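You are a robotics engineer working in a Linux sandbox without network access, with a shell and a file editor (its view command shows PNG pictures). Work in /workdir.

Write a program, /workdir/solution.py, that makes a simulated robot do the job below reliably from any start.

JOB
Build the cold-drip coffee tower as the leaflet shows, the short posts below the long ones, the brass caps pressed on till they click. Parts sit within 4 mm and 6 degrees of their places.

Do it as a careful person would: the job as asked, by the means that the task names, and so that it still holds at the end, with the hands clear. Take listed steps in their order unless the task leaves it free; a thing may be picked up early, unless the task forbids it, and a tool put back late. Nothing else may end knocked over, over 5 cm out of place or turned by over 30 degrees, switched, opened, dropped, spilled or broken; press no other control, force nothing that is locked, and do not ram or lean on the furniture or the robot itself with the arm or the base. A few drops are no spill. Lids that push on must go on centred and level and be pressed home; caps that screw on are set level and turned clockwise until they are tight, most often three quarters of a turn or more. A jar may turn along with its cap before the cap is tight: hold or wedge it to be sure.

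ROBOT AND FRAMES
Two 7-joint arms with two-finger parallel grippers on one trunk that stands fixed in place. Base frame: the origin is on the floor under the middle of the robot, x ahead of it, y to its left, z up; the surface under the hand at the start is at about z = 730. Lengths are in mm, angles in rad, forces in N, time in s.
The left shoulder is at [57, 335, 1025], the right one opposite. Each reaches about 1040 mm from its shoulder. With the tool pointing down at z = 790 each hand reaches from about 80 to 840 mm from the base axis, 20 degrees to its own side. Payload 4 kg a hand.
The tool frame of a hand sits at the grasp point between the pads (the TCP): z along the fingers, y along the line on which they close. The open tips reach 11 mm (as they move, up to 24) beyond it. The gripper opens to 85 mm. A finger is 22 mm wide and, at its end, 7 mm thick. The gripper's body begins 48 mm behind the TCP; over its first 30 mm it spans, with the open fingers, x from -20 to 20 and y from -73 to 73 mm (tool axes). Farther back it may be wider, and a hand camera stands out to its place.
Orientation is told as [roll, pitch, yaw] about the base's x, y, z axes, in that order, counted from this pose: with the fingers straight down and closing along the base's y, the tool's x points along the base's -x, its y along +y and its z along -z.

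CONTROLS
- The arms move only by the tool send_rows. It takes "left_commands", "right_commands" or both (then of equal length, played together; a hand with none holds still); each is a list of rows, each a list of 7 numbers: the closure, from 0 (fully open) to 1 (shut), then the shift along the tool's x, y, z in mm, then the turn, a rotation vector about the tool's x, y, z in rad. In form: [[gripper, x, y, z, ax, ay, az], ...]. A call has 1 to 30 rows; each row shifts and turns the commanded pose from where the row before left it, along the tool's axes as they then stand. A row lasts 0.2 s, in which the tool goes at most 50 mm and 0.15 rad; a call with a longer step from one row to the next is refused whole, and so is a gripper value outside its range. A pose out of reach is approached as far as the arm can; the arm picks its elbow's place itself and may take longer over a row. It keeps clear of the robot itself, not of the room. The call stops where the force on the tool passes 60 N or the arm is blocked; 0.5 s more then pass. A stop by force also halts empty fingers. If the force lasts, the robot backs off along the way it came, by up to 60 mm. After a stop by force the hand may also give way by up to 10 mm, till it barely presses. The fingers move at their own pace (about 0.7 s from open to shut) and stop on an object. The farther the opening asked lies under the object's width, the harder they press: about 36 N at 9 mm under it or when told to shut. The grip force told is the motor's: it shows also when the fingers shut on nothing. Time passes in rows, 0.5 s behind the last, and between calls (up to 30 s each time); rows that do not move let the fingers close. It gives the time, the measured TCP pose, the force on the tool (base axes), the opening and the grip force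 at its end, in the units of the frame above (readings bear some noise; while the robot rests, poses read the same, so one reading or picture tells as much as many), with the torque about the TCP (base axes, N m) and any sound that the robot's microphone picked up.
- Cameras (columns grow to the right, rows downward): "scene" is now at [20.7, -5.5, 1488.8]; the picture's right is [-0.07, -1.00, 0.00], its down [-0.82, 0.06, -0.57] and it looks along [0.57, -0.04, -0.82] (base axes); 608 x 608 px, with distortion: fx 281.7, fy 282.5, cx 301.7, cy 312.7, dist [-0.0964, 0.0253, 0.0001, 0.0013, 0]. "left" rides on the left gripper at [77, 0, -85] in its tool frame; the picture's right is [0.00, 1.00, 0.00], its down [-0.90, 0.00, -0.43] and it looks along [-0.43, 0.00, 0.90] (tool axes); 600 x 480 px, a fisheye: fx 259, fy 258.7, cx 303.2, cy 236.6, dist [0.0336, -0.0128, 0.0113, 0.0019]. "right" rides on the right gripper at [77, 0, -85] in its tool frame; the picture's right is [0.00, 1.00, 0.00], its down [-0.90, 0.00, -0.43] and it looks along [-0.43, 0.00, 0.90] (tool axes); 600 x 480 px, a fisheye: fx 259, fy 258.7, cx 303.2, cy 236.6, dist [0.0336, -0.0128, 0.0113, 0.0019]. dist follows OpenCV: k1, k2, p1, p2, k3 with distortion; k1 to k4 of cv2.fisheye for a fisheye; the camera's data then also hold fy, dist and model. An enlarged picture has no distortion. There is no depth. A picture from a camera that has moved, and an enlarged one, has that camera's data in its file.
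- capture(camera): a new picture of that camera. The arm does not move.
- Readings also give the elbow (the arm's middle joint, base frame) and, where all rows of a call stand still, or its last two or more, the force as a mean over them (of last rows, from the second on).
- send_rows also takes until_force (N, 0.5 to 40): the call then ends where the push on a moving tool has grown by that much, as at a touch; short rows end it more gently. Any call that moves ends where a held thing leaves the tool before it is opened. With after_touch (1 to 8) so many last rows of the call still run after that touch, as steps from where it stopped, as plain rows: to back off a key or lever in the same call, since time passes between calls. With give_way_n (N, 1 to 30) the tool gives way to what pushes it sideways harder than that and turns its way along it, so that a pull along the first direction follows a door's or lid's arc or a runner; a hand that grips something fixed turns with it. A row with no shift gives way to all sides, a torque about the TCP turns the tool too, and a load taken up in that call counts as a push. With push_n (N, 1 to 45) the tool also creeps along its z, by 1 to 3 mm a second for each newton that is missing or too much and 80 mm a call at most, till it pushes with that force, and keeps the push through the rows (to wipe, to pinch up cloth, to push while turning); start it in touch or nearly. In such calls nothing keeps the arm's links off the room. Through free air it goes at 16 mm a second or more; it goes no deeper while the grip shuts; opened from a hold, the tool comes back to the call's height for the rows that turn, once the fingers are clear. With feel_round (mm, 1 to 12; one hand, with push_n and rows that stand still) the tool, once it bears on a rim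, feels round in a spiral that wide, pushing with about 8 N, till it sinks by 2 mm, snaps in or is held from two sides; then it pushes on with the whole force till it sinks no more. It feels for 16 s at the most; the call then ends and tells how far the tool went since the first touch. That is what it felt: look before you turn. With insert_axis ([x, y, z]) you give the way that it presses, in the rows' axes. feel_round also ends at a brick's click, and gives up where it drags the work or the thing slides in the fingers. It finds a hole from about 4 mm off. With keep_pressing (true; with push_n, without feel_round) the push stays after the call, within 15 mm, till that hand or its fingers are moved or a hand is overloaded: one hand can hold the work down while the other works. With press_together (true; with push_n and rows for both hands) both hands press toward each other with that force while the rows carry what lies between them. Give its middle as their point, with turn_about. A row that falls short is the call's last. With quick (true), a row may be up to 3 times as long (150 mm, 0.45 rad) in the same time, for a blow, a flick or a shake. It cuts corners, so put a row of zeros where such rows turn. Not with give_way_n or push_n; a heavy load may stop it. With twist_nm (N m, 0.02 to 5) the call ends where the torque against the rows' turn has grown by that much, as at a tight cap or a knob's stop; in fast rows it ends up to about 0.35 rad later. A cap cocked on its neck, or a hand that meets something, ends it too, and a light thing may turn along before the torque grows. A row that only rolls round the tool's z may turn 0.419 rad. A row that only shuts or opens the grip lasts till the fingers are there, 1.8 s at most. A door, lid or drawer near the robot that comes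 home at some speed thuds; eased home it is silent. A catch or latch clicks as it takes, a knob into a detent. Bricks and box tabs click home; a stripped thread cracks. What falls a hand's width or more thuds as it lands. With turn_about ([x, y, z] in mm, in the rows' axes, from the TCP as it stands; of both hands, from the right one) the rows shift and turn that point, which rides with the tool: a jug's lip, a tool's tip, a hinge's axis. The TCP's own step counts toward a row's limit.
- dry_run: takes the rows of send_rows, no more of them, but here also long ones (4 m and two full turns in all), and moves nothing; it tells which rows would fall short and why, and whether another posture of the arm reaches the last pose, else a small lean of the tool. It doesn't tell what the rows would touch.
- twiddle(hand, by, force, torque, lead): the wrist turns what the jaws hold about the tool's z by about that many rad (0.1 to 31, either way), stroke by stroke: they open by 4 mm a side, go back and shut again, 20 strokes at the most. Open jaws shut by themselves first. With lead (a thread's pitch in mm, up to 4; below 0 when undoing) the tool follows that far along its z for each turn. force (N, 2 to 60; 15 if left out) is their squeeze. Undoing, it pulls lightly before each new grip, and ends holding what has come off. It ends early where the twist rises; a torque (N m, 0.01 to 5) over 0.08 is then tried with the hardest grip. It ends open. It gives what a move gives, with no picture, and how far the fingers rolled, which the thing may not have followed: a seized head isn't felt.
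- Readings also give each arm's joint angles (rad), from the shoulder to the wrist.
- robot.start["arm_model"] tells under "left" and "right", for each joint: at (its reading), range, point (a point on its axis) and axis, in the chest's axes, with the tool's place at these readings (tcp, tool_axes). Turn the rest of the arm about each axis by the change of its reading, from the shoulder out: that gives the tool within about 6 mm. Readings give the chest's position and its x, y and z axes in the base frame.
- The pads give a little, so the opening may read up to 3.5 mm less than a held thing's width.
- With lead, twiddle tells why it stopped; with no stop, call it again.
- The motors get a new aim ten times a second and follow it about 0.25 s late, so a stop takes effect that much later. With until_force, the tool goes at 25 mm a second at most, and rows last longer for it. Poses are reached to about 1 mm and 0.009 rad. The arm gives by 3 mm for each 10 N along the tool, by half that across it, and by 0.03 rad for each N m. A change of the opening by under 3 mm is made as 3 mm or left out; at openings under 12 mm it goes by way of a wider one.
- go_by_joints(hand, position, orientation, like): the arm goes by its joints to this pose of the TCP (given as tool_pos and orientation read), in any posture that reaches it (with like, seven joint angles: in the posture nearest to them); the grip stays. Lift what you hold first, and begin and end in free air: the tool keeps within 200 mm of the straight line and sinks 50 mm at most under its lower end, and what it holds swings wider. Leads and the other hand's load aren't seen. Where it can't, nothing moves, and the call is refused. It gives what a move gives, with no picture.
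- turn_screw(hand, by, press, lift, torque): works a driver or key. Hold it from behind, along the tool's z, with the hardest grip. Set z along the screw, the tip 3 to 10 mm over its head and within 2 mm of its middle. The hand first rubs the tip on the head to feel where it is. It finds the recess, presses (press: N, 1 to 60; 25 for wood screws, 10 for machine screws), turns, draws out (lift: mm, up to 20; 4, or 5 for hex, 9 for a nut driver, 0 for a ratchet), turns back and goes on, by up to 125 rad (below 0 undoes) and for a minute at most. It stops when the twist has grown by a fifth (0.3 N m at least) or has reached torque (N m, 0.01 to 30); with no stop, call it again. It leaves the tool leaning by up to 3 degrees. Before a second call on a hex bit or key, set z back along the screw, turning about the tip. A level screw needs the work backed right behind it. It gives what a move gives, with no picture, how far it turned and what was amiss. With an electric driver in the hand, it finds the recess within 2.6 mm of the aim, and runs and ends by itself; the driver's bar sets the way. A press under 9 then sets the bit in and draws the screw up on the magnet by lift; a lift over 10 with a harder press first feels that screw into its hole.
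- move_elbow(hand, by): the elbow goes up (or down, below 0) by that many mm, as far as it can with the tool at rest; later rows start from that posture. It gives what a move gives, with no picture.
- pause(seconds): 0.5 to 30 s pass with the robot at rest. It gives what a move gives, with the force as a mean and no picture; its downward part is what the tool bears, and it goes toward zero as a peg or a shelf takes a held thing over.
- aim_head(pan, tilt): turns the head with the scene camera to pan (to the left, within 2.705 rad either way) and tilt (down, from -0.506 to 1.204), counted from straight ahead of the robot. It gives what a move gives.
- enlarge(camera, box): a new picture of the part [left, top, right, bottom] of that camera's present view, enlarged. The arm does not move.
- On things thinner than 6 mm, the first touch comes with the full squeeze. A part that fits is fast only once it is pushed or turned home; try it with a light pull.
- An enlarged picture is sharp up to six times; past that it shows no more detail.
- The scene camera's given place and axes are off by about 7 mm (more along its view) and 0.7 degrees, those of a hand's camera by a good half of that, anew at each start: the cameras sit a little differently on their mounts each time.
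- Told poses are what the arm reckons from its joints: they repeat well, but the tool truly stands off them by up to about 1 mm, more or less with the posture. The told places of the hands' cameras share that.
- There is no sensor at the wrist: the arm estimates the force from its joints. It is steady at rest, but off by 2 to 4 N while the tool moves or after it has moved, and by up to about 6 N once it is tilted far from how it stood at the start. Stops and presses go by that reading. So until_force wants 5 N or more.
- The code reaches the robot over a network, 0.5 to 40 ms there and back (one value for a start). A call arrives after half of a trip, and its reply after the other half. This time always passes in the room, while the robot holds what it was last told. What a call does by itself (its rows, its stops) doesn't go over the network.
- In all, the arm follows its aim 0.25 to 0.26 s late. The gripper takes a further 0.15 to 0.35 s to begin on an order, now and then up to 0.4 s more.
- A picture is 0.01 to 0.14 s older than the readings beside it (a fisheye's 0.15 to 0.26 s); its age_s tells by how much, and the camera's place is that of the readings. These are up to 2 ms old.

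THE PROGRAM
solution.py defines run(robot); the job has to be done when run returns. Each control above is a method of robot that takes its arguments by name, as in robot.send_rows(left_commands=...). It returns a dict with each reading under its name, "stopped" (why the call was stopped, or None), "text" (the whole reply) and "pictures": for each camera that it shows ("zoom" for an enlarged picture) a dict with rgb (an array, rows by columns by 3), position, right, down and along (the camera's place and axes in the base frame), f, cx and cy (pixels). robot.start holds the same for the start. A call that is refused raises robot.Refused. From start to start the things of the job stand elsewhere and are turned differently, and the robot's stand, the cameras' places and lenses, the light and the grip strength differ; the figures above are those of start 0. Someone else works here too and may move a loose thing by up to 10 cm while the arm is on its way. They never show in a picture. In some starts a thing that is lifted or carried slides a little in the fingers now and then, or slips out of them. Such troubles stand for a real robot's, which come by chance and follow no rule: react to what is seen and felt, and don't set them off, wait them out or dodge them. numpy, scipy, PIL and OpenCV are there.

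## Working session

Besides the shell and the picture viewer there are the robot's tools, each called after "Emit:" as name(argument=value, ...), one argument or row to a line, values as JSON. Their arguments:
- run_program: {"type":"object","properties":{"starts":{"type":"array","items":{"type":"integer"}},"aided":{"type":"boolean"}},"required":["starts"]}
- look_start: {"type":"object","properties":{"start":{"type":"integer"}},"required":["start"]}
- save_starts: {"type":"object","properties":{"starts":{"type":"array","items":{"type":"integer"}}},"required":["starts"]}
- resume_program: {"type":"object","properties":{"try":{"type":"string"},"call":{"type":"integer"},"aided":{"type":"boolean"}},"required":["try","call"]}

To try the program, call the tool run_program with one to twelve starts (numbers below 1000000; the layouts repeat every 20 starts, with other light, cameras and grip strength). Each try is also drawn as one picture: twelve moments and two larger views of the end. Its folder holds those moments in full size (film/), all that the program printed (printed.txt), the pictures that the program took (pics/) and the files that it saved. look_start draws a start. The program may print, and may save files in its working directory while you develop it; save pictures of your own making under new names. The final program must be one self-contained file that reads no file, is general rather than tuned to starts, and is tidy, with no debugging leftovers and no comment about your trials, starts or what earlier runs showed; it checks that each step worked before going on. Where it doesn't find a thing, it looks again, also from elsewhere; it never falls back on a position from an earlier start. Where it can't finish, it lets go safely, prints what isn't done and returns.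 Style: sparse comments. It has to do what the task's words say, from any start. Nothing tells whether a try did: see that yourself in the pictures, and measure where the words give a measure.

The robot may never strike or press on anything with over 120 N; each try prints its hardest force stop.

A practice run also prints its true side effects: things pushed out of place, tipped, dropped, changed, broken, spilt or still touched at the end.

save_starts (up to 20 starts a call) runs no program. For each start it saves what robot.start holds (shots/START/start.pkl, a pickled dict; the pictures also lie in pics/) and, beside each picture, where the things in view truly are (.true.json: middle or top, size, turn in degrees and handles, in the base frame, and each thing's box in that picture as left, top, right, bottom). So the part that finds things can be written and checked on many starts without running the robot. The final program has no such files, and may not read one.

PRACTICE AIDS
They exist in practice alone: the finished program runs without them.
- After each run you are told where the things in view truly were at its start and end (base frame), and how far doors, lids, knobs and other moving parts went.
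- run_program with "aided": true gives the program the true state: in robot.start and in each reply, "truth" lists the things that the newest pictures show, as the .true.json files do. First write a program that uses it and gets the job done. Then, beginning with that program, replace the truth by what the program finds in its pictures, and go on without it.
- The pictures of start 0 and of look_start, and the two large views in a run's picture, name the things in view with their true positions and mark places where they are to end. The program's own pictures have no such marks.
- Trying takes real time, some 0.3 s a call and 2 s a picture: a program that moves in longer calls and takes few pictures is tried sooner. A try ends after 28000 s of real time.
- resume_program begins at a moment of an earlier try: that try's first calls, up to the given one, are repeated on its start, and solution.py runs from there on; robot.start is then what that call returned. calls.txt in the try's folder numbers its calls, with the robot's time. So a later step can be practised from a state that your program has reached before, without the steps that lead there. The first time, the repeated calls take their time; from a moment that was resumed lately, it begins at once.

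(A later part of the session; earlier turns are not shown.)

```bash
cd /workdir && cat src/8_surveying.py
```

```text
# ---------------------------------------------------------------- surveying

# The views of the base that calibrate a hand's camera: change of heading, lean, spin, distance.
CALIBRATION_VIEWS = [(0, 0.55, 1, 230), (0, 0.35, 1, 130), (0, 0.3, 0.5, 150), (0, 0.3, 1.5, 150), (-0.6, 0.65, 1, 150)]
HAND_CAMERA_SIGMAS = np.array([3, 3, 6, 0.006, 0.006, 0.006])
SCENE_CAMERA_SIGMAS = 2.3 * HAND_CAMERA_SIGMAS


class Surveyor:
    """Calibrates the cameras and keeps the room's contents up to date."""

    def __init__(self, link, room, arms):
        self.link, self.room, self.arms = link, room, arms
        self.scene_fix, self.overview = np.zeros(6), None

    def scene_view(self):
        """The whole table with the arms out of the way, joined from enlargements by the head's camera."""
        for arm in self.arms:
            arm.park()
        self.link.call('aim_head', pan=0, tilt=0.92)
        time.sleep(0.5)
        self.overview = self.link.capture('scene')
        whole = View(self.overview, self.scene_fix)
        if self.room.table is None:
            self.room.furnish(whole)
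        frame, (deep, wide) = self.room.table
        corners = [(x, y, z) for x in (-deep, 0.7 * deep) for y in (-wide, wide) for z in (0, 60)]
        pixels = whole.project(carry(frame, np.array(corners)))
        size, low, high = 0.44 * whole.picture['f'], pixels.min(0) - 4, pixels.max(0) + 4
        u, v = (np.linspace(a + size / 2, b - size / 2, int((b - a) / (0.92 * size)) + 1) for a, b in zip(low, high))
        return View(stitch([self.link.enlarge('scene', np.array([a, b]), size) for a in u for b in v]), self.scene_fix)

    @staticmethod
    def face(arm, target, swing, lean, spin, distance, clearance=45):
        """Points the hand at a target from a distance, or from higher up if need be; tells whether it could."""
        x, y = target[:2] - [59, arm.side * 335]
        axes = leaning(np.arctan2(y, x) + arm.side * swing, lean, spin * np.pi)
        tools, obstacles = raised(backed(pose(target, axes), distance), np.arange(0, 150, 15.0)), arm.obstacles()
        cost, q = arm.postures(tools[:, None], obstacles)
        usable = (cost < 12) & (obstacles.hand_clearance(tools, arm.balls()) > clearance)
        if usable.any():
            arm.travel(q[usable.argmax(), 0])
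        return usable.any()

    def calibrate_hand(self, arm):
        """Finds how the hand's camera sits from views of the base and the shelves, and gives the parts so measured."""
        room, base, sightings = self.room, self.room.base, []
        for stance in CALIBRATION_VIEWS:
            if not self.face(arm, base.frame[:3, 3] + 40 * UP, *stance, clearance=45 if sightings else 75):
                continue
            for part in room.standing():
                if part.shape.flat and unit(part.middle - arm.tool[:3, 3]) @ (arm.tool @ arm.mount)[:3, 2] > 0.55:
                    known = any(part is s[1] for s in sightings)
                    view = arm.look(surround(part, 15 if known else 35), settle=part is base)
                    frame, fit = (settle if known else locate)(part, view, 15 if known else 40, room.standing(part),
                                                                 (3, 3, 3, 0.01, 0.01, 0.05))
                    if fit > 0.6:
                        part.frame = part.frame if known else pose([*frame[:2, 3], TABLE_Z], turn(2, yaw_of(frame)))
                        sightings.append((view, part, frame))
                    elif part is base and sum(s[1] is base for s in sightings) < 3:
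                        raise Trouble('the base is not where it was')
        if sum(s[1] is base for s in sightings) < 3:
            raise Trouble(f'the {arm.name} camera did not get enough views of the base')
        fix, frames, error = calibrate(sightings, HAND_CAMERA_SIGMAS, 10)
        if error > 0.5:
            raise Trouble(f'the views of the {arm.name} camera do not agree')
        arm.fix, arm.calibrated = fix, True
        for part, frame in frames.items():
            room.put(part, frame)
        return list(frames)

    def calibrate_scene(self, anchors, first_frames):
        """Finds how the head's camera sits from parts that a hand has measured, and takes stock afresh."""
        room, view, sightings = self.room, self.scene_view(), []
        for part in anchors:
            seen, fit = settle(Part(part.shape, first_frames[part]), view, 3, [], (3, 3, 0, 0, 0, 0.05))
            if fit > 0.4:
                sightings.append((view, part, seen @ spun(THIRD * np.round(yaw_of(inverse(seen) @ part.frame) / THIRD))))
        if sightings:
            self.scene_fix = calibrate(sightings, SCENE_CAMERA_SIGMAS, 0.01)[0]
        for part in room.standing(*anchors):
            part.frame, part.lost = None, True
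        room.furnish(View(self.overview, self.scene_fix))
        room.take_stock(View(view.picture, self.scene_fix))

    def get_ready(self):
        left, right = self.arms
        self.find_base()
        if not left.calibrated:
            first_frames = {part: part.frame for part in self.room.standing()}
            self.calibrate_scene(self.calibrate_hand(left), first_frames)
        self.calibrate_hand(right)

    def survey(self, wanted):
        """Looks the table over again, and through the hands' cameras while a wanted part stays lost."""
        self.room.hunches = {}
        self.room.take_stock(self.scene_view())
        frame, (deep, wide) = self.room.table
        spots = list(carry(frame, np.array([(x * deep, y * wide, 0) for x in (-0.6, 0.1) for y in (-0.65, 0, 0.65)])))
        spots = [p.middle * [1, 1, 0] + TABLE_Z * UP for p in wanted if p.lost and p.frame is not None] + spots
        for spot in spots:
            for arm in sorted(self.arms, key=lambda arm: -arm.side * spot[1]):
                if any(p.lost for p in wanted) and not arm.load and self.face(arm, spot, 0, 0.6, 1, 270, clearance=75):
                    self.room.take_stock(arm.look(), recheck=False)

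    def find_base(self):
        self.survey([self.room.base])
        if self.room.base.lost:
            raise Trouble('the base is nowhere to be seen')

    def hunt(self, part):
        """Searches for a lost part; where no view shows it plainly, looks closely where it fell and at the likeliest spot."""
        last = part.frame
        self.survey([part])
        guesses = [self.room.hunches[part][1]] if part in self.room.hunches else []
        if part.taken:
            guesses.insert(0, raised(last, TABLE_Z + part.shape.radius / 2 - part.shape.lowest(last)))
        for guess in guesses:
            if part.lost:
                self.room.put(part, guess, rough=True)
                with suppress(Trouble):
                    self.inspect(part)
        if part.lost:
            part.frame = last

    def vantages(self, part):
        """Costs, arms, postures and lines of sight for the places from which a hand can look at a part."""
        axes = np.array([leaning(heading, lean) for heading in SPINS[::2] for lean in (0.2, 0.6, 0.9, 1.15)])
        tools = np.concatenate([backed(pose(part.middle, axes), distance + part.shape.size) for distance in (85, 160)])
        probes, others = carry(part.frame, part.shape.balls()[:, :3]), self.room.standing(part)
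        for arm in self.arms:
            obstacles, eyes = arm.obstacles(), (tools @ arm.mount)[:, :3, 3]
            cost, q = arm.postures(tools[:, None], obstacles)
            cost[obstacles.hand_clearance(tools, hand_balls(FULL_GAP)) < 35] = np.inf
            for k in np.flatnonzero(cost < 14):
                covered = hidden(probes[::1 + len(probes) // 20], eyes[k], others).mean()
                yield cost[k] + 30 * covered + np.linalg.norm(eyes[k] - part.middle) / 40, arm, q[k, 0], unit(eyes[k] - part.middle)

    def inspect(self, part):
        """Measures a roughly known part in close views from three sides."""
        options, views, sights = list(self.vantages(part)), [], []
        frame_points = part.middle + (part.shape.size + 35) * np.vstack([np.eye(3), -np.eye(3)])

        def burden(option):
            cost, arm, posture, sight = option
            return cost + 1.5 * np.abs(posture - arm.q).max() + sum(60 * max(0, 0.8 - np.linalg.norm(sight - s)) for s in sights)

        for _ in range(3 if options else 0):
            _, arm, posture, sight = min(options, key=burden)
            arm.travel(posture)
            arm.open_to(FULL_GAP)
            views.append(arm.look(frame_points))
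            sights.append(sight)
        others = self.room.standing(part)
        self.room.confirm(part, *pin_down(part, views, others, self.room.obstacles(part)) if views else (None, 0))

    def measure_base(self):
        """Finds the base, and with it the tower, in a close view by an empty hand."""
        base, tower = self.room.base, self.room.tower()
        others = [p for p in self.room.standing(base) if not (p.built and p.shape is SHORT_POST)]
        for arm in [arm for arm in self.arms if not arm.load]:
            for lean, distance in ((0.8, 200), (1.05, 230), (0.55, 230)):
                if self.face(arm, base.frame[:3, 3] + 40 * UP, 0, lean, 1, distance):
                    frame, fit = locate(tower, arm.look(surround(tower, 35)), 30, others)
                    if fit > 0.5:
                        return self.room.put(base, frame)
        raise Trouble('the base is not where it was')
```

```bash
cd /workdir && cat src/1_geometry.py src/2_arm.py src/3_seeing.py
```

```text
"""Builds the cold-drip coffee tower. Lengths are in mm, angles in rad, forces in N."""
import heapq
import re
import time
from contextlib import suppress
from dataclasses import dataclass, field, replace
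from functools import cache, partial
from itertools import product

import cv2
import numpy as np
from scipy.optimize import least_squares
from scipy.spatial.transform import Rotation

UP = np.array([0.0, 0.0, 1.0])
FINGERS_DOWN = np.diag([-1.0, 1.0, -1.0])
TABLE_Z = 730.0


class Trouble(Exception):
    """A step did not work."""


class Refusal(Trouble):
    """The robot would not take a call."""


class Cornered(Trouble):
    """No hand can get at a part."""


# ---------------------------------------------------------------- geometry

def unit(v):
    return v / np.maximum(np.linalg.norm(v, axis=-1, keepdims=True), 1e-9)


def turn(axis, angle):
    """Rotation matrices about coordinate axis 0, 1 or 2."""
    angle = np.asarray(angle, float)
    i, j = (axis + 1) % 3, (axis + 2) % 3
    m = np.zeros(angle.shape + (3, 3))
    m[..., axis, axis] = 1
    m[..., i, i] = m[..., j, j] = np.cos(angle)
    m[..., j, i] = np.sin(angle)
    m[..., i, j] = -np.sin(angle)
    return m


def pose(place=(0, 0, 0), axes=np.eye(3)):
    place, axes = np.asarray(place, float), np.asarray(axes, float)
    m = np.zeros(np.broadcast_shapes(place.shape[:-1], axes.shape[:-2]) + (4, 4))
    m[..., :3, :3], m[..., :3, 3], m[..., 3, 3] = axes, place, 1
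    return m


def spun(angle):
    return pose(axes=turn(2, angle))


def shifted(frame, by):
    return pose(by) @ frame


def raised(frame, height):
    return shifted(frame, np.multiply.outer(height, UP))


def nudge(step):
    """The pose for three shifts and a rotation vector."""
    return pose(step[:3], Rotation.from_rotvec(step[3:6]).as_matrix())


def inverse(frame):
    return np.linalg.inv(frame)


def carry(frame, points):
    return points @ np.swapaxes(frame[..., :3, :3], -1, -2) + frame[..., None, :3, 3]


def rotation_between(a, b):
    return Rotation.from_matrix(a[:3, :3].T @ b[:3, :3]).as_rotvec()


def yaw_of(frame):
    return np.arctan2(frame[1, 0], frame[0, 0])


def tilt_of(frame):
    return np.arccos(np.clip(frame[..., 2, 2], -1, 1))


def is_lying(frame):
    return abs(frame[2, 2]) < 0.95


def apart(a, b):
    """Level distance of two poses."""
    return np.linalg.norm(a[:2, 3] - b[:2, 3])


def leaning(heading, lean, spin=np.pi):
    """Tool axes with the fingers leaning toward heading; a spin of pi has the camera on top."""
    return turn(2, heading) @ turn(1, -np.asarray(lean)) @ FINGERS_DOWN @ turn(2, spin)


# ---------------------------------------------------------------- the arms' shape

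JOINT_LIMITS = np.array([[-3.05, -2.19, -3.05, 0.04, -3.05, -2.04, -3.05],
                         [3.05, 2.19, 3.05, 2.53, 3.05, 2.04, 3.05]])
JOINT_OFFSETS = np.array([[60, 330, 896.4], [0, 5.4, 128.4], [0, 6.4, 210.4], [0, -6.4, 210.4],
                          [0, -6.4, 208.4], [0, -0.3, 105.9], [0, 0, 167.5]])
UPPER_ARM, FOREARM, HAND = 420.8, 314.3, 309.55
TOOL_IN_FLANGE = np.diag([-1.0, -1.0, 1.0])
FULL_GAP = 85.2


def forward(side, q):
    """The tool's pose and the joints' places; side is 1 for the left arm, -1 for the right."""
    axes, place, joints = np.eye(3), np.zeros(q.shape[:-1] + (3,)), []
    for i, offset in enumerate(JOINT_OFFSETS * [1, side, 1]):
        place = place + axes @ offset
        joints.append(place)
        axes = axes @ (turn(1, q[..., i]) if i % 2 else turn(2, (side if i else -side) * q[..., i]))
    return pose(place + 142.05 * axes[..., 2], axes @ TOOL_IN_FLANGE), np.stack(joints, -2)


def backward(side, tool, swivel, wrist_sign):
    """Joint angles for tool poses, the elbow swivelled outward from upright; NaN out of reach."""
    shoulder = np.array([59, side * 335, 1024.8])
    swivel = np.asarray(swivel)[..., None]
    wrist = tool[..., :3, 3] - HAND * tool[..., :3, 2]
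    with np.errstate(invalid='ignore'):
        for _ in range(3):
            span = np.linalg.norm(wrist - shoulder, axis=-1, keepdims=True)
            out = (wrist - shoulder) / span
            top = unit(UP - out[..., 2:] * out)
            along = (UPPER_ARM ** 2 - FOREARM ** 2 + span ** 2) / (2 * span)
            off = np.cos(swivel) * top + np.sin(swivel) * side * np.cross(top, out)
            upper = along * out + np.sqrt(UPPER_ARM ** 2 - along ** 2) * off
            a, b = np.arctan2(upper[..., 1], upper[..., 0]), np.arccos(upper[..., 2] / UPPER_ARM)
            axes = turn(2, a) @ turn(1, b)
            fore = np.einsum('...ji,...j->...i', axes, wrist - shoulder - upper)
            c, d = np.arctan2(fore[..., 1], fore[..., 0]), np.arccos(fore[..., 2] / FOREARM)
            m = np.swapaxes(axes @ turn(2, c) @ turn(1, d), -1, -2) @ tool[..., :3, :3] @ TOOL_IN_FLANGE
            s = wrist_sign
            q = np.stack([-side * a, b, side * c, d, side * np.arctan2(s * m[..., 1, 2], s * m[..., 0, 2]),
                          s * np.arccos(m[..., 2, 2]), side * np.arctan2(s * m[..., 2, 1], -s * m[..., 2, 0])], -1)
            wrist = wrist + tool[..., :3, 3] - forward(side, q)[0][..., :3, 3]
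    return q


def awkwardness(q):
    """A cost that grows toward joint limits and singular postures; infinite at them."""
    room = np.concatenate([np.minimum(q - JOINT_LIMITS[0], JOINT_LIMITS[1] - q),
                           q[..., 3:4] - 0.3, np.abs(q[..., 5:6]) - 0.1, q[..., 1:2] + 0.05], -1)
    cost = (np.maximum(0, 1 - room / 0.4) ** 2).sum(-1) * 6
    return np.where((room > 0.08).all(-1), cost, np.inf)


def tip_reach(gap):
    """How far the finger tips stand beyond the TCP."""
    return np.sqrt(57.15 ** 2 - (gap / 2 - 5.2) ** 2) - 32.6


def finger_balls(gap):
    """Balls (x, y, z, radius) in the tool frame that fill the fingers; the pads come first."""
    half, tip = gap / 2, tip_reach(gap)
    one = [(x, half + 3.3, tip - z, 3.4) for x in (-7.7, 0, 7.7) for z in (3.4, 11, 19, 27, 35)]
    one += [(x, half + 10, tip - z, 4) for x in (-3.5, 3.5) for z in (11, 22, 33)]
    one += [(x, half + y, tip - z, 8) for x in (-11, 11) for y, z in ((8, 45), (23, 48))]
    knee = np.array([half + 23, tip - 48]), np.array([56 + gap * 0.11, -64 - gap * 0.27])
    root = np.array([half + 8, tip - 45]), np.array([13, -80])
    for a, b in (knee, root):
        one += [(x, *(a + t * (b - a)), 9) for x in (-10, 10) for t in (0.33, 0.66, 1)]
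    one = np.array(one)
    return np.stack([one, one * [1, -1, 1, 1]], 1).reshape(-1, 4)


PAD_BALLS = 30
BODY_BALLS = np.array(
    [(0, y, -67, 21) for y in (-12, 12)] + [(0, y, -88, 22) for y in (-24, 0, 24)]
    + [(x, y, -112, 18) for x in (-14, 14) for y in (-16, 16)]
    + [(-40, y, z, 19) for y in (-10, 10) for z in (-97, -112)]
    + [(85, 0, -99, 22), (58, 0, -112, 9)] + [(60, y, -154, 20) for y in (-30, 0, 30)]
    + [(0, 0, z, 42) for z in (-135, -165, -195, -225)] + [(0, 0, -260, 52), (0, 0, -310, 64)], float)


def hand_balls(gap, load=None):
    return np.vstack([finger_balls(gap), BODY_BALLS] + ([] if load is None else [load]))


def moved_balls(frame, balls):
    return np.c_[carry(frame, balls[:, :3]), balls[:, 3]]


def link_balls(joints):
    shoulder, elbow, wrist = (joints[..., i:i + 1, :] for i in (1, 3, 5))
    t = np.linspace(0.2, 1, 5)[:, None]
    places = np.concatenate([shoulder + t * (elbow - shoulder), elbow + t[:-1] * (wrist - elbow)], -2)
    return places, np.array([54, 54, 54, 58, 64, 54, 50, 50, 54.0])


class Obstacles:
    """Boxes, cylinders (each a pose and sizes) and balls that a moving arm keeps clear of."""

    def __init__(self, boxes=(), cylinders=(), balls=np.zeros((0, 4))):
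        self.boxes, self.cylinders, self.balls = list(boxes), list(cylinders), balls

    def distance(self, points, reach=145):
        shape, points = points.shape[:-1], points.reshape(-1, 3).astype(np.float32)
        best = np.full(len(points), reach, np.float32)
        for frame, half in self.boxes:
            over = np.abs(carry(inverse(frame).astype(np.float32), points)) - np.float32(half)
            best = np.minimum(best, np.linalg.norm(np.maximum(over, 0), axis=1) + np.minimum(over.max(1), 0))
        for frame, radius, low, high in self.cylinders:
            middle = frame[:3, 3] + frame[:3, 2] * (low + high) / 2
            offset = points - middle.astype(np.float32)
            square = np.einsum('ij,ij->i', offset, offset)
            near = np.flatnonzero(square < (np.hypot(radius, (high - low) / 2) + reach) ** 2)
            z = offset[near] @ frame[:3, 2]
            side, end = np.sqrt(np.maximum(square[near] - z * z, 0)) - radius, np.abs(z) - (high - low) / 2
            gap = np.hypot(np.maximum(side, 0), np.maximum(end, 0)) + np.minimum(np.maximum(side, end), 0)
            best[near] = np.minimum(best[near], gap)
        for ball in self.balls.astype(np.float32):
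            offset = points - ball[:3]
            best = np.minimum(best, np.sqrt(np.einsum('ij,ij->i', offset, offset)) - ball[3])
        return best.reshape(shape)

    def hand_clearance(self, tools, balls):
        return (self.distance(carry(tools, balls[:, :3])) - balls[:, 3]).min(-1)

    def link_clearance(self, joints):
        places, radii = link_balls(joints)
        return (self.distance(places) - radii).min(-1)

    def clearance(self, side, q, balls):
        tools, joints = forward(side, q)
        return np.minimum(self.hand_clearance(tools, balls), self.link_clearance(joints))


class Passage:
    """Judges straight joint moves between two postures; near these, it asks for little more room than they have."""
    SWEEP = np.array([70, 70, 50, 50, 30, 30, 10])

    def __init__(self, side, ends, balls, obstacles):
        self.side, self.ends, self.balls, self.obstacles = side, ends, balls, obstacles
        self.end_room, self.end_places = obstacles.clearance(side, ends, balls), self.places(ends)

    def places(self, q):
        return forward(self.side, q)[0][:, :3, 3]

    def steps(self, a, b):
        return np.linspace(a, b, int(np.abs(b - a) @ self.SWEEP) + 3)

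    def allows(self, q, margin):
        away = np.linalg.norm(self.places(q)[:, None] - self.end_places, axis=-1)
        needed = np.minimum(margin, (self.end_room - 1.5 + margin / 170 * away).min(-1))
        return self.obstacles.clearance(self.side, q, self.balls) >= needed

    def is_free(self, a, b, margin):
        q = self.steps(a, b)
        return all(self.allows(q[k::4], margin).all() for k in range(min(4, len(q))))

    def reach(self, a, b, margin):
        """How far a move gets; it ends well short of what stops it."""
        q = self.steps(a, b)
        for k in range(0, len(q), 16):
            free = self.allows(q[k:k + 16], margin)
            if not free.all():
                return q[int(0.7 * (k + free.argmin()))]
        return b

    def shortest(self, extra, margin, laden):
        """The best route by way of some extra postures, or None; a load is kept low and on a short way."""
        nodes = np.vstack([self.ends, extra[self.allows(extra, margin)]])
        cost = np.abs(nodes[:, None] - nodes).max(-1) + 0.1 * np.abs(nodes[:, None] - nodes).sum(-1) + 0.3
        places = self.places(nodes)
        cost += laden * (0.004 * np.maximum(places[:, 2] - self.end_places[:, 2].max(), 0)
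                         + 0.004 * np.linalg.norm(places[:, None] - places, axis=-1))
        heap, done = [(0.0, 0.0, [0])], set()
        while heap:
            _, spent, path = heapq.heappop(heap)
            last = path[-1]
            if last in done or (len(path) > 1 and not self.is_free(nodes[path[-2]], nodes[last], margin)):
                continue
            if last == 1:
                return list(nodes[path])
            done.add(last)
            for k in set(range(len(nodes))) - done:
                heapq.heappush(heap, (spent + cost[last, k] + cost[k, 1], spent + cost[last, k], path + [k]))

    def explore(self, targets, margin):
        """A route from two trees that grow from the ends toward the targets and each other, or None."""
        trees = [[[end]] for end in self.ends]

        def grow(tree, target):
            path = tree[np.argmin(np.abs([path[-1] - target for path in tree]) @ self.SWEEP)]
            tip = self.reach(path[-1], target, margin)
            if np.abs(tip - path[-1]).max() > 0.02:
                path = path + [tip]
                tree.append(path)
            return path

        for k, target in enumerate(targets):
            first = grow(trees[k % 2], target)
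            second = grow(trees[1 - k % 2], first[-1])
            if np.allclose(first[-1], second[-1]):
                return second + first[-2::-1] if k % 2 else first + second[-2::-1]


def find_route(side, start, goal, balls, obstacles, rest, laden):
    """Postures from start to goal whose straight joint moves keep clear of the obstacles."""
    passage, rng = Passage(side, np.array([start, goal]), balls, obstacles), np.random.default_rng(0)

    def scatter(count, spread):
        blend = start + rng.random((count, 1)) * (goal - start)
        lifted = blend + rng.random((count, 1)) * (rest - blend) * [0.3, 1, 0.3, 0.5, 0, 0.3, 0]
        q = np.clip(lifted + rng.normal(0, spread, (count, 7)) * rng.random((count, 1)) ** 0.5, *(JOINT_LIMITS * 0.97))
        q[:, 3] = np.clip(q[:, 3], 0.4, 2.3)
        return q

    def tightened(route, margin):
        along = np.vstack([np.linspace(a, b, 12, endpoint=False) for a, b in zip(route, route[1:])])
        some = np.vstack([rng.choice(along, 50), rng.choice(route[1:-1], 70)])
        some += 0.7 * rng.random((120, 1)) * (start + rng.random((120, 1)) * (goal - start) - some) + rng.normal(0, 0.06, some.shape)
        return passage.shortest(np.vstack([along[4::4], some]), margin, laden) or route

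    if passage.is_free(start, goal, 25):
        return [start, goal]
    for margin, count in ((25, 150), (20, 200)):
        if route := passage.shortest(scatter(count, 0.15), margin, laden):
            return tightened(route, margin) if laden and len(route) > 2 else route
    for margin in (20, 12, 6):
        if route := passage.explore(scatter(600, 0.7), margin):
            return tightened(route, margin) if len(route) > 2 else route
    raise Trouble('no clear way for the arm')


def short_legs(side, a, b):
    """Splits a joint move till the tool stays near the straight line of each leg."""
    places = forward(side, np.linspace(a, b, 15))[0][:, :3, 3]
    sag = min(places[0, 2], places[-1, 2]) - places[:, 2].min()
    if sag < 25 and np.linalg.norm(places - np.linspace(places[0], places[-1], 15), axis=1).max() < 100:
        return [b]
    return short_legs(side, a, (a + b) / 2) + short_legs(side, (a + b) / 2, b)


# ---------------------------------------------------------------- pictures

class View:
    """A picture and its camera; fix is the calibrated step from the told pose to the true one."""

    def __init__(self, picture, fix, balls=np.zeros((0, 4))):
        self.picture, self.balls = picture, balls
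        axes = Rotation.from_matrix(np.array([picture[k] for k in ('right', 'down', 'along')]).T).as_matrix()
        self.told = pose(picture['position'], axes)
        self.frame = self.told @ nudge(fix)
        self.image = cv2.GaussianBlur(np.sqrt(picture['rgb'].astype(np.float32) + 8) * 20, (0, 0), 0.7)
        column = cv2.blur(self.image, (1, 7))
        slope = np.linalg.norm(column[:, 2:] - column[:, :-2], axis=2)
        self.grain = np.median(slope[picture['rgb'][:, 1:-1].max(2) >= np.median(picture['rgb'])]) + 0.1

    @property
    def eye(self):
        return self.frame[:3, 3]

    def project(self, points):
        p = self.picture
        x, y, z = np.moveaxis((points - self.eye) @ self.frame[:3, :3], -1, 0)
        if p.get('model') == 'fisheye':
            off = np.hypot(x, y) + 1e-9
            angle = np.minimum(np.arctan2(off, z), 1.5)
            scale = angle * np.polyval([*p['dist'][::-1], 1], angle ** 2) / off
            x, y = x * scale, y * scale
        else:
            x, y = x / np.maximum(z, 1e-3), y / np.maximum(z, 1e-3)
            if 'dist' in p:
                k1, k2, p1, p2, k3 = p['dist']
                r = x * x + y * y
                s = np.polyval([k3, k2, k1, 1], r)
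                x, y = x * s + 2 * p1 * x * y + p2 * (r + 2 * x * x), y * s + p1 * (r + 2 * y * y) + 2 * p2 * x * y
        return np.stack([p['f'] * x + p['cx'], p.get('fy', p['f']) * y + p['cy']], -1)

    def shows(self, pixels, border=3):
        height, width = self.image.shape[:2]
        inside = ((pixels > border) & (pixels < [width - 1 - border, height - 1 - border])).all(-1)
        if self.picture.get('model') == 'fisheye':
            inside &= np.linalg.norm(pixels - [self.picture['cx'], self.picture['cy']], axis=-1) < 295 - border
        return inside

    def scale(self, point):
        """Pixels to the millimetre at a point."""
        return self.picture['f'] / max((point - self.eye) @ self.frame[:3, 2], 0.6 * np.linalg.norm(point - self.eye))


def in_sight(eye, points, balls):
    """Which points the balls do not hide."""
    rays = points - eye
    length = np.linalg.norm(rays, axis=1, keepdims=True)
    centres, radii = balls[:, :3] - eye, balls[:, 3] + 2.2
    along = np.clip(rays / length @ centres.T, 0, length)
    miss = (centres ** 2).sum(1) - 2 * along * (rays / length @ centres.T) + along ** 2
    return ~((miss < radii ** 2) & (np.linalg.norm(centres, axis=1) > radii + 5)).any(1)


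def sample(image, pixels):
    """Bilinear samples for a two-dimensional array of pixel places."""
    pixels = np.clip(pixels, -50, 5000).astype(np.float32)
    return cv2.remap(image, pixels[..., 0], pixels[..., 1], cv2.INTER_LINEAR, borderMode=cv2.BORDER_REPLICATE)


def stitch(pictures):
    """Joins enlargements from one camera pose into one picture."""
    f = np.mean([p['f'] for p in pictures])
    spans = np.array([(np.array([[0, 0], p['rgb'].shape[1::-1]]) - [p['cx'], p['cy']]) * f / p['f'] for p in pictures])
    low = spans[:, 0].min(0)
    size = tuple((spans[:, 1].max(0) - low).astype(int))
    total, weight = np.zeros((*size[::-1], 3), np.float32), np.zeros(size[::-1], np.float32)
    for p, span in zip(pictures, spans):
        warp = np.c_[np.eye(2) * f / p['f'], span[0] - low]
        cover = cv2.warpAffine(np.ones(p['rgb'].shape[:2], np.float32), warp, size) > 0.999
        total[cover] += cv2.warpAffine(p['rgb'].astype(np.float32), warp, size)[cover]
        weight += cover
    return dict(pictures[0], rgb=total / np.maximum(weight, 1)[..., None], f=f, cx=-low[0], cy=-low[1])


def log_colours(rgb):
    """Red and blue against green, and brightness, as logarithms."""
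    r, g, b = np.moveaxis(np.log(np.asarray(rgb, np.float32) + 6), -1, 0)
    return np.stack([r - g, b - g, g], -1)
```

```bash
cd /workdir && cat src/4_shapes.py
```

```text
# ---------------------------------------------------------------- the parts' shapes

class Body:
    """A turned solid. Its profile runs up the outside; a third number marks a visible crease."""
    GRAIN = 0.25

    def __init__(self, profile, centre=(0, 0, 0)):
        self.corners = np.array([p[:2] for p in profile], float)
        self.creases = [len(p) > 2 for p in profile]
        self.centre = np.array(centre, float)
        self.low = self.corners[:, 1].min() - 1
        cells = np.round((self.corners - [0, self.low]) / self.GRAIN).astype(np.int32)
        filled = cv2.fillPoly(np.zeros(cells.max(0)[::-1] + 4, np.uint8), [cells], 1)
        self.filled = cv2.erode(filled, np.ones((3, 3), np.uint8)).astype(bool)

    def contains(self, points):
        p = points - self.centre
        rows, columns = self.filled.shape
        return self.filled[np.clip((p[..., 2] - self.low) / self.GRAIN + 0.5, 0, rows - 1).astype(int),
                           np.clip(np.hypot(p[..., 0], p[..., 1]) / self.GRAIN + 0.5, 0, columns - 1).astype(int)]

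    def edges(self, eye, step):
        """Points and tangents of the silhouette and creases as seen from eye."""
        eye = eye - self.centre
        reach, bearing = max(np.hypot(*eye[:2]), 1e-6), np.arctan2(eye[1], eye[0])
        normals = np.diff(self.corners, axis=0)[:, ::-1] * [1, -1]
        found = []
        for i in range(1, len(self.corners) - 1):
            r, z = self.corners[i]
            points, tangents, angles = circle(r, z, step)
            facing = np.outer(reach * np.cos(angles - bearing) - r, normals[i - 1:i + 1, 0]) \
                + (eye[2] - z) * normals[i - 1:i + 1, 1]
            convex = np.linalg.det(normals[i - 1:i + 1]) > 0
            keep = (convex & (facing.prod(1) < 0)) | self.creases[i]
            found.append((points[keep], tangents[keep]))
            (r1, z1), (out, up) = self.corners[i + 1], normals[i]
            if out > 0 and abs(r - up * (eye[2] - z) / out) < reach:
                half = np.arccos((r - up * (eye[2] - z) / out) / reach)
                count = round(np.hypot(r1 - r, z1 - z) / step)
                t = (np.arange(count)[:, None] + 0.5) / max(count, 1)
                for angle in (bearing - half, bearing + half):
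                    a, b = (np.array([u * np.cos(angle), u * np.sin(angle), v]) for u, v in ((r, z), (r1, z1)))
                    found.append((a + t * (b - a), np.tile(unit(b - a), (count, 1))))
        return np.vstack([f[0] for f in found]) + self.centre, np.vstack([f[1] for f in found])


def circle(radius, z, step):
    angles = np.linspace(0, 2 * np.pi, int(np.clip(2 * np.pi * radius / step, 14, 140)), endpoint=False)
    c, s = np.cos(angles), np.sin(angles)
    return np.c_[radius * c, radius * s, z + 0 * c], np.c_[-s, c, 0 * c], angles


@dataclass(eq=False)
class Shape:
    name: str
    material: str
    bodies: list
    hull: list                                      # cylinders (radius, low, high) that enclose it
    holes: list = field(default_factory=list)       # (place, radius) of further round edges

    @property
    def height(self):
        return self.hull[-1][2]

    @property
    def radius(self):
        return max(h[0] for h in self.hull)

    @property
    def size(self):
        """How far it reaches from its middle."""
        return np.hypot(self.radius, self.height / 2)

    @property
    def flat(self):
        """Whether it is a plate with three post places."""
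        return self.radius > 50

    @property
    def telling(self):
        """The search score above which a find is believed."""
        return {'glass': 0.18, 'brass': 0.45, 'white': 0.37, 'pale': 0.35}.get(self.material, 0.28 if self.flat else 0.42)

    @property
    def convincing(self):
        """The fit in a close view above which the part is taken to be there."""
        return {'glass': 0.25, 'pale': 0.4}.get(self.material, 0.5)

    def lowest(self, frames):
        """The height of its lowest point in these poses."""
        (r, z), tilt = self.bodies[0].corners.T, tilt_of(frames)[..., None]
        return frames[..., 2, 3] + (z * np.cos(tilt) - r * np.sin(tilt)).min(-1)

    def edges(self, eye, step):
        found = [body.edges(eye, step) for body in self.bodies]
        for place, radius in self.holes:
            points, tangents, _ = circle(radius, 0, step / 2)
            found.append((points + place, tangents))
        return np.vstack([f[0] for f in found]), np.vstack([f[1] for f in found])

    def balls(self):
        """Balls that cover the part, for planning while it is held."""
        found = []
        for radius, low, high in self.hull:
            size = max(min(radius, (high - low) / 2, 14), 3)
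            ring = circle(radius - size, 0, 1.3 * size)[0] if radius > size + 1 else np.zeros((1, 3))
            for z in np.linspace(low + size, high - size, int((high - low) / (1.5 * size)) + 1):
                found += [(x, y, z, size + 1) for x, y, _ in ring]
        return np.array(found)


BASE_TOP, PEG_LENGTH, PIN_LENGTH, SHELF_THICKNESS = 20.0, 18.0, 28.0, 12.0
POST_PLACES = 64 * turn(2, np.arange(3) * 2 * np.pi / 3)[:, :, 0]
THIRD = 2 * np.pi / 3


def pin_profile(low, top):
    return [(5, low), (5, top - 1.6, 1), (3.4, top, 1), (0, top)]


def post_profile(length):
    return [(0, 0), (9, 0), (10, 1), (10, length - 0.4), (9.8, length, 1)] + pin_profile(length, length + PIN_LENGTH)


def post_shape(name, length):
    return Shape(name, 'pale', [Body(post_profile(length))], [(10, 0, length), (5, length, length + PIN_LENGTH)])


BASE = Shape('tower base', 'dark', [
    Body([(0, 0), (86.5, 0), (88, 1.5), (88, 17.6), (87.3, 19.3), (85.6, 20), (0, 20)]),
    Body([(34.7, 20), (38, 20), (38, 24, 1), (34.7, 24, 1), (34.7, 20)]),
    *[Body([(0, 20)] + pin_profile(20, 38), p) for p in POST_PLACES]], [(88, 0, 24)])
SHELF = Shape('round shelf', 'dark', [
    Body([(19.5, 6), (19.5, 0, 1), (83.5, 0), (85, 1.5), (85, 10), (84.4, 11.4), (83, 12), (19.5, 12, 1), (19.5, 6)])],
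    [(85, 0, 12)], [(p + 12 * UP, 5.6) for p in POST_PLACES])
SHORT_POST, LONG_POST = post_shape('short post', 100), post_shape('long post', 140)
CARAFE = Shape('glass carafe', 'glass', [
    Body([(0, 0), (32.5, 0), (34.4, 1.5), (34.4, 32.8), (20.5, 67), (20.5, 78), (24.3, 85.3, 1), (21.7, 85.3, 1),
          (18, 78), (18, 67), (31.5, 33), (31.5, 3), (0, 3)])], [(34, 0, 46), (29, 46, 60), (23.5, 60, 86)])
CYLINDER = Shape('glass cylinder', 'glass', [
    Body([(0, 0), (18.7, 0), (18.7, 12), (26.8, 12), (26.8, 89.3, 1), (24.3, 89.3, 1), (24.3, 15, 1), (0, 15)])],
    [(19, 0, 12), (27, 12, 90)])
FLASK = Shape('water flask', 'glass', [
    Body([(0, 0), (14.8, 0), (14.8, 11.7), (21, 11.7), (35.5, 35.6), (35.5, 69), (21.5, 96.5), (21.5, 110, 1),
          (19, 110, 1), (19, 96.5), (33, 69), (33, 35.6), (19, 15), (0, 15)])],
    [(15, 0, 12), (30, 12, 24), (36, 24, 82), (29, 82, 95), (21.5, 95, 110)])
FILTER = Shape('coffee filter', 'white', [
    Body([(0, 0), (23, 0), (23, 4), (22.5, 4.5), (2, 4.5), (2, 70), (6.9, 70), (6.9, 83.3), (5.2, 85), (0, 85)])],
    [(23, 0, 4), (2, 4, 70), (7, 70, 85)])
VALVE = Shape('drip valve', 'brass', [
    Body([(0, 0), (2, 0), (4.5, 8), (4.5, 20), (17.5, 20), (19, 21.5), (19, 32), (26, 32), (26, 47.4), (25.4, 48),
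          (15.6, 48, 1), (15.6, 35), (0, 35)])], [(15, 0, 20), (19, 20, 32), (26, 32, 48)])
STOPPER = Shape('flask stopper', 'dark', [
    Body([(0, 0), (17.5, 0), (18.5, 1), (18.5, 8), (25, 8), (25, 13.4), (24.4, 14), (7, 14, 1), (7, 28.5), (5, 30.5),
          (0, 30.5)])], [(18.5, 0, 8), (25, 8, 14), (7, 14, 30)])
CAP = Shape('brass cap', 'brass', [
    Body([(0, 18), (5.4, 18), (5.4, 0, 1), (9.4, 0, 1), (9.4, 20), (7.5, 24.5), (3.8, 26), (0, 26.5)])], [(9.5, 0, 26.5)])


@dataclass(eq=False)
class Part:
    shape: Shape
    frame: np.ndarray
    lost: bool = False      # it is not at its frame, or has none yet
    rough: bool = False     # it may lie otherwise than its frame has it
    taken: bool = False     # it has been in a hand
    held: bool = False
    built: bool = False

    @property
    def middle(self):
        return self.frame[:3, 3] + self.frame[:3, 2] * self.shape.height / 2

    def turned(self, angles):
        """Its poses when turned about the upright through its middle."""
        return pose(self.middle) @ spun(angles) @ pose(-self.middle) @ self.frame


def resting_poses(shape):
    """The poses in which a shape can lie still with its middle over the origin; standing comes first."""
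    corners = shape.bodies[0].corners - [0, shape.height / 2]
    hull = cv2.convexHull(np.float32(np.vstack([corners, corners * [-1, 1]])))[:, 0]
    tilts = [0.0]
    for a, b in zip(hull, np.roll(hull, -1, 0)):
        along = unit(b - a)
        out = along[::-1] * [1, -1]
        if out[0] > -1e-6 and out[1] > -0.99 and a @ along < 3 and b @ along > -3 and (b - a) @ along > 9:
            tilts.append(np.arctan2(out[0], -out[1]))
    return [tipped(shape, tilt) for tilt in sorted(tilts)]


def tipped(shape, tilt):
    """The pose of a shape that touches the ground, tilted toward x, with its middle over the origin."""
    frame = pose(axes=turn(1, tilt)) @ pose(-UP * shape.height / 2)
    return raised(frame, -shape.lowest(frame))


# ---------------------------------------------------------------- fitting shapes to pictures

RAY_STEPS = np.r_[0.8, 1.5, 2.5, np.arange(4, 30, 2), np.arange(30, 200, 4)]


def hidden(points, eye, parts):
    """Which points the opaque ones among the parts hide from the eye."""
    rays, covered = unit(eye - points), np.zeros(len(points), bool)
    for part in parts:
        if part.shape.material != 'glass':
            middle, size = part.middle - points, part.shape.size
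            near = np.linalg.norm(np.cross(middle, rays), axis=1) < size
            begin = np.maximum((middle * rays).sum(1) - size, 0)[near, None]
            along = np.minimum(begin + RAY_STEPS, np.linalg.norm(eye - points[near], axis=1)[:, None])
            local = carry(inverse(part.frame), points[near, None] + along[..., None] * rays[near, None])
            for body in part.shape.bodies:
                covered[near] |= body.contains(local).any(1)
    return covered


def silhouette(shape, eye, step):
    """The edge points and tangents that a shape shows to an eye, all in its own frame."""
    points, tangents = shape.edges(eye, np.clip(step, 0.7, 8))
    foreshortened = np.cumsum(np.linalg.norm(np.cross(tangents, unit(eye - points)), axis=1))
    keep = np.diff(np.round(foreshortened), prepend=0) > 0
    keep[keep] = ~hidden(points[keep], eye, [Part(shape, pose())])
    return points[keep], tangents[keep]


def outline(shape, frame, view, others=(), spacing=7):
    """The part of a shape's silhouette that a view shows, in the shape's own frame."""
    step = spacing / view.scale(Part(shape, frame).middle)
    points, tangents = silhouette(shape, carry(inverse(frame), view.eye[None])[0], step)
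    world = carry(frame, points)
    keep = view.shows(view.project(world), 6) & in_sight(view.eye, world, view.balls)
    keep[keep] = ~hidden(world[keep], view.eye, others)
    return points[keep], tangents[keep]


def in_picture(view, frame, points, tangents):
    """Pixel places and unit normals of edge points."""
    pixels = view.project(carry(frame, points))
    along = unit(view.project(carry(frame, points + 0.1 * tangents)) - pixels)
    return pixels, along[..., ::-1] * [1, -1]


def edge_field(view, sharp, spread, floor=5):
    """Edge directions as doubled angles, weighted by how far they stand above the grain."""
    image = cv2.GaussianBlur(view.image, (0, 0), sharp)
    gx, gy = cv2.Sobel(image, cv2.CV_32F, 1, 0), cv2.Sobel(image, cv2.CV_32F, 0, 1)
    power = (gx * gx + gy * gy).sum(2)
    doubled = np.dstack([(gx * gx - gy * gy).sum(2), 2 * (gx * gy).sum(2)])
    doubled /= (power + floor * np.median(power[view.picture['rgb'].max(2) > 45]) + 1e-3)[..., None]
    return cv2.GaussianBlur(doubled, (0, 0), spread)


def match(view, field_, frames, points, tangents):
    """How well the outline lies on the picture's edges, for each of many poses."""
    scores = []
    for some in np.array_split(frames, len(frames) // 2000 + 1):
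        pixels, n = in_picture(view, some, points, tangents)
        c, s = np.moveaxis(sample(field_, pixels), -1, 0)
        agree = c * (n[..., 0] ** 2 - n[..., 1] ** 2) + 2 * s * n[..., 0] * n[..., 1]
        scores.append((agree * view.shows(pixels)).mean(1))
    return np.concatenate(scores)


def nearest_edges(view, pixels, normals, reach):
    """For each point the offset along its normal of the likeliest edge, and how clear that is."""
    offsets = np.arange(-reach - 1.5, reach + 1.6, 0.5)
    line = pixels[:, None] + offsets[:, None] * normals[:, None]
    beside = normals[:, None, ::-1] * [1, -1]
    colours = sum(sample(view.image, line + k * beside) for k in (-3, -1.5, 0, 1.5, 3)) / 5
    slope = np.linalg.norm(colours[:, 4:] - colours[:, :-4], axis=2)
    offsets = offsets[2:-2]
    peak = (slope[:, 1:-1] >= slope[:, :-2]) & (slope[:, 1:-1] > slope[:, 2:])
    worth = peak * np.sqrt(slope[:, 1:-1]) * np.exp(-(offsets[1:-1] / reach) ** 2)
    k, rows = worth.argmax(1) + 1, np.arange(len(pixels))
    a, b, c = slope[rows, k - 1], slope[rows, k], slope[rows, k + 1]
    found = offsets[k] + 0.25 * np.clip((a - c) / np.minimum(a - 2 * b + c, -1e-6), -1, 1)
    return found, peak.any(1) * b ** 2 / (b ** 2 + (2.5 * view.grain) ** 2)


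def rate(shape, frame, views, others=()):
    """How well a pose's outline fits close views: near 0 where there is nothing, 1 at best."""
    total, length = 0.0, 1e-6
    for view in views:
        points, tangents = outline(shape, frame, view, others)
        if len(points) >= 8:
            scale = view.scale(carry(frame, points).mean(0))
            edges = edge_field(view, np.clip(0.25 * scale, 0.7, 2.5), 0.5)
            total += match(view, edges, frame[None], points, tangents)[0] * len(points) / scale
            length += len(points) / scale
    return total / length


def refine(shape, frame, views, sigmas, pivot=None, others=()):
    """Moves a pose onto the pictures' edges, by shifts and turns of the given sizes in pivot's frame, and rates it."""
    pivot = frame if pivot is None else pivot
    local, sigmas = inverse(pivot) @ frame, np.asarray(sigmas, float)
    free, step = np.flatnonzero(sigmas), np.zeros(6)
    for reach in (2.5, 1.8, 1.2, 0.8, 0.6, 0.5):
        trials, rows = np.array([pivot @ nudge(step + 0.01 * sigmas * np.eye(6)[k]) @ local for k in free]), []
        for view in views:
            points, tangents = outline(shape, frame, view, others)
            if len(points) >= 8:
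                pixels, normals = in_picture(view, frame, points, tangents)
                scale = view.scale(carry(frame, points).mean(0))
                misses, clear = nearest_edges(view, pixels, normals, max(reach * scale, 1.5))
                rows.append(np.c_[misses, clear / (1 + 0.15 * scale) ** 2, np.full(len(points), max(0.4 * reach * scale, 0.5)),
                                  ((view.project(carry(trials, points)) - pixels) * normals).sum(-1).T / 0.01])
        if not rows:
            return frame, 0.0
        rows, change = np.vstack(rows), np.zeros(len(free))
        (misses, trust, slack), slopes = rows[:, :3].T, rows[:, 3:]
        for _ in range(6):
            weights = trust / (1 + ((misses - slopes @ change) / slack) ** 2)
            change = np.linalg.solve(slopes.T * weights @ slopes + np.eye(len(free)),
                                     slopes.T * weights @ misses - step[free] / sigmas[free])
        step[free] += change * sigmas[free]
        frame = pivot @ nudge(step) @ local
    return frame, rate(shape, frame, views, others)


def search(shape, frames, shifts, view, step, others=(), count=3):
    """The distinct poses whose outlines fit best, among all the frames moved by all the shifts."""
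    scale = view.scale(frames[0][:3, 3])
    edges, found = edge_field(view, np.clip(0.3 * scale, 0.7, 2), max(0.45 * step * scale, 0.5)), []
    for frame in frames:
        points, tangents = outline(shape, frame, view, others, spacing=12)
        if len(points) >= 8:
            trials = shifted(frame, shifts)
            scores = match(view, edges, trials, points, tangents) * len(points) / (len(points) + 8)
            found += [(scores[k], trials[k]) for k in np.argsort(-scores)[:40]]
    marks, chosen = np.array([[0, 0, 0], [0, 0, shape.height], [shape.radius / 2, 0, 0]]), []
    for _, frame in sorted(found, key=lambda f: -f[0]):
        if len(chosen) < count and all(np.abs(carry(frame - other, marks)).max() > 1.6 * step for other in chosen):
            chosen.append(frame)
    return chosen or [frames[0]]


def best_fit(fits):
    return max(fits, key=lambda f: f[1])


def level_grid(reach, step):
    x, y = np.meshgrid(*[np.arange(-reach, reach + 1e-6, step)] * 2)
    return np.stack([x, y, 0 * x], -1)[np.hypot(x, y) <= reach + 1e-6]


def settle(part, view, reach, others, sigmas=(2, 2, 0, 0, 0, 0.05), turns=(0,)):
    """The pose of a resting part in a close view, within reach of its frame, and how well it fits."""
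    shape, step = part.shape, 1.0 if reach < 6 else 1.5
    depths = np.arange(-sigmas[2], sigmas[2] + 1) * 4
    frames = shifted(part.turned(np.array(turns))[:, None], np.outer(depths, unit(part.middle - view.eye))).reshape(-1, 4, 4)
    sigmas = np.multiply(sigmas, [1, 1, 1, 1, 1, is_lying(part.frame) or shape.flat])
    return best_fit(refine(shape, frame, [view], sigmas, pose(Part(shape, frame).middle), others)
                    for frame in search(shape, frames, level_grid(reach, step), view, step, others))


def shows_bore(view, frame):
    """Whether a cap's dark bore is seen where this pose has its open end."""
    bore, rim = (np.median(sample(view.image, view.project(carry(frame, circle(r, 0, 1)[0]))[None])[..., 1]) for r in (3, 7.5))
    return rim > 1.4 * bore


def locate(part, view, reach, others, sigmas=(2, 2, 0, 0, 0, 0.05)):
    """Like settle, for a part that may be turned any way."""
    shape = part.shape
    frame, fit = settle(part, view, reach, others, sigmas, np.arange(0, 2 * np.pi, 0.16) if is_lying(part.frame) else (0,))
    if shape.flat:
        frame = search(shape, frame @ spun(np.arange(-THIRD / 2, THIRD / 2, 0.03)), level_grid(1.5, 1.5), view, 1.5, others)[0]
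        return refine(shape, frame, [view], sigmas, pose(frame[:3, 3]), others)
    if shape is CAP and is_lying(frame):
        other_way = settle(Part(CAP, frame), view, 6, others, sigmas, np.pi + np.array([-0.1, 0, 0.1]))
        facing, averted = sorted([(frame, fit), other_way], key=lambda f: f[0][:3, 2] @ (view.eye - frame[:3, 3]))
        return facing if facing[1] > averted[1] - 0.15 or shows_bore(view, facing[0]) else averted
    return frame, fit


# ---------------------------------------------------------------- fitting a shape in any attitude

POLAR_STEP = np.radians(6)


def attitude(shape, middles, axes):
    """Poses with these middles and axes; their x axes point downward."""
    turns = turn(2, np.arctan2(axes[..., 1], axes[..., 0])) @ turn(1, np.arccos(np.clip(axes[..., 2], -1, 1)))
    return pose(middles - axes * shape.height / 2, turns)


class Matcher:
    """Scores a shape in any attitude near a place, on those edges of a view that other parts do not explain."""

    def __init__(self, shape, place, view, others):
        self.shape, self.view, self.scale = shape, view, view.scale(place)
        eyes = turn(1, np.arange(31) * POLAR_STEP)[:, :, 2] * np.linalg.norm(view.eye - place) + UP * shape.height / 2
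        self.outlines = [silhouette(shape, eye, shape.size / 7) for eye in eyes]
        free = np.ones(view.image.shape[:2], np.uint8)
        for other in others:
            for pixel in view.project(carry(other.frame, outline(other.shape, other.frame, view, others, 4)[0])):
                cv2.circle(free, tuple(np.int32(pixel)), int(self.scale + 3), 0, -1)
        self.edges = edge_field(view, np.clip(0.3 * self.scale, 0.7, 2), 0.5, floor=15) * free[..., None]

    def scores(self, middles, axes, spread):
        edges, scores = cv2.GaussianBlur(self.edges, (0, 0), spread * self.scale), np.zeros(len(middles))
        sight = unit(self.view.eye - middles)
        cosine = np.clip((sight * axes).sum(1, keepdims=True), -1, 1)
        across = unit(sight - cosine * axes)
        frames = pose(middles - axes * self.shape.height / 2, np.stack([across, np.cross(axes, across), axes], -1))
        kinds = np.round(np.arccos(cosine[:, 0]) / POLAR_STEP).astype(int)
        for k in np.unique(kinds):
            scores[kinds == k] = match(self.view, edges, frames[kinds == k], *self.outlines[k])
        return scores


def first_guesses(part, rng, count=30000):
    """Middles and axes round a part's: near its own attitude, in any, and at rest."""
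    shape, spread = part.shape, 8 + part.shape.size / 8
    rests = np.array(resting_poses(shape))
    rests = spun(rng.uniform(0, 2 * np.pi, count)) @ rests[rng.integers(len(rests), size=count)]
    middles = part.middle + rng.normal(0, spread, (2 * count, 3))
    middles[count:, 2] = shape.lowest(part.frame) + rests[:, 2, 3] + rests[:, 2, 2] * shape.height / 2
    axes = unit(rng.normal(size=(count, 3)) + rng.choice([-5, 0, 0, 0, 5], (count, 1)) * part.frame[:3, 2])
    return middles, np.vstack([axes, rests[:, :3, 2]])


def likely_poses(part, views, others, obstacles):
    """Distinct poses near a part's own, bred by how well they fit all the views."""
    shape, size, rng = part.shape, part.shape.size, np.random.default_rng(0)
    matchers, spine = [Matcher(shape, part.middle, view, others) for view in views], np.outer([0.2, 0.5, 0.8], UP * shape.height)
    middles, axes = first_guesses(part, rng)
    for spread in np.array([3, 2.5, 2, 1.5, 1.1, 0.8, 0.6]) * (0.6 + size / 100):
        frames = attitude(shape, middles, axes)
        free = (shape.lowest(frames) > TABLE_Z - 2 - spread) & (obstacles.distance(carry(frames, spine), 10).min(1) > -spread)
        middles, axes = middles[free], axes[free]
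        order = np.argsort(-sum(np.sqrt(np.maximum(m.scores(middles, axes, spread), 0) + 0.02) for m in matchers))
        cells = np.round(np.c_[middles, axes * size][order] / (3 * spread + 3))
        best = order[np.sort(np.unique(cells, axis=0, return_index=True)[1])[:150]]
        parents, jitter = (middles[best], axes[best]), np.tile(np.r_[0, np.full(69, spread)], len(best))[:, None]
        middles = np.repeat(parents[0], 70, 0) + 1.2 * jitter * rng.normal(size=(len(jitter), 3))
        axes = unit(np.repeat(parents[1], 70, 0) + 1.6 * jitter / size * rng.normal(size=(len(jitter), 3)))
    chosen = []
    for middle, axis in zip(*parents):
        if len(chosen) < 5 and all(np.linalg.norm(middle - m) + size * np.linalg.norm(axis - a) > 10 for m, a in chosen):
            chosen.append((middle, axis))
    return [attitude(shape, middle, axis) for middle, axis in chosen + [(m, -a) for m, a in chosen[:2]]]


def pin_down(part, views, others, obstacles):
    """The pose of a part that may lie in any attitude, from views of several sides, and how well it fits."""
    shape = replace(part.shape, holes=[])

    def polish(frame):
        return refine(shape, frame, views, (3, 3, 3, 0.05, 0.05, 0), frame @ pose(UP * shape.height / 2), others)

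    guesses = [part.frame] + likely_poses(Part(shape, part.frame), views, others, obstacles)
    frame, fit = best_fit(polish(polish(frame)[0]) for frame in guesses)
    middle, axis = Part(shape, frame).middle, frame[:3, 2]
    if shape.flat and axis @ (unit(views[0].eye - middle) + UP) < 0:
        axis = -axis
    frame = attitude(shape, middle, axis)
    for rest in resting_poses(shape):
        if abs(tilt_of(rest) - tilt_of(frame)) < 0.045:
            frame = attitude(shape, middle, turn(2, np.arctan2(axis[1], axis[0])) @ rest[:3, 2])
    over_table = shape.lowest(frame) - TABLE_Z
    return raised(frame, -over_table if over_table < 2 else 0), fit
```

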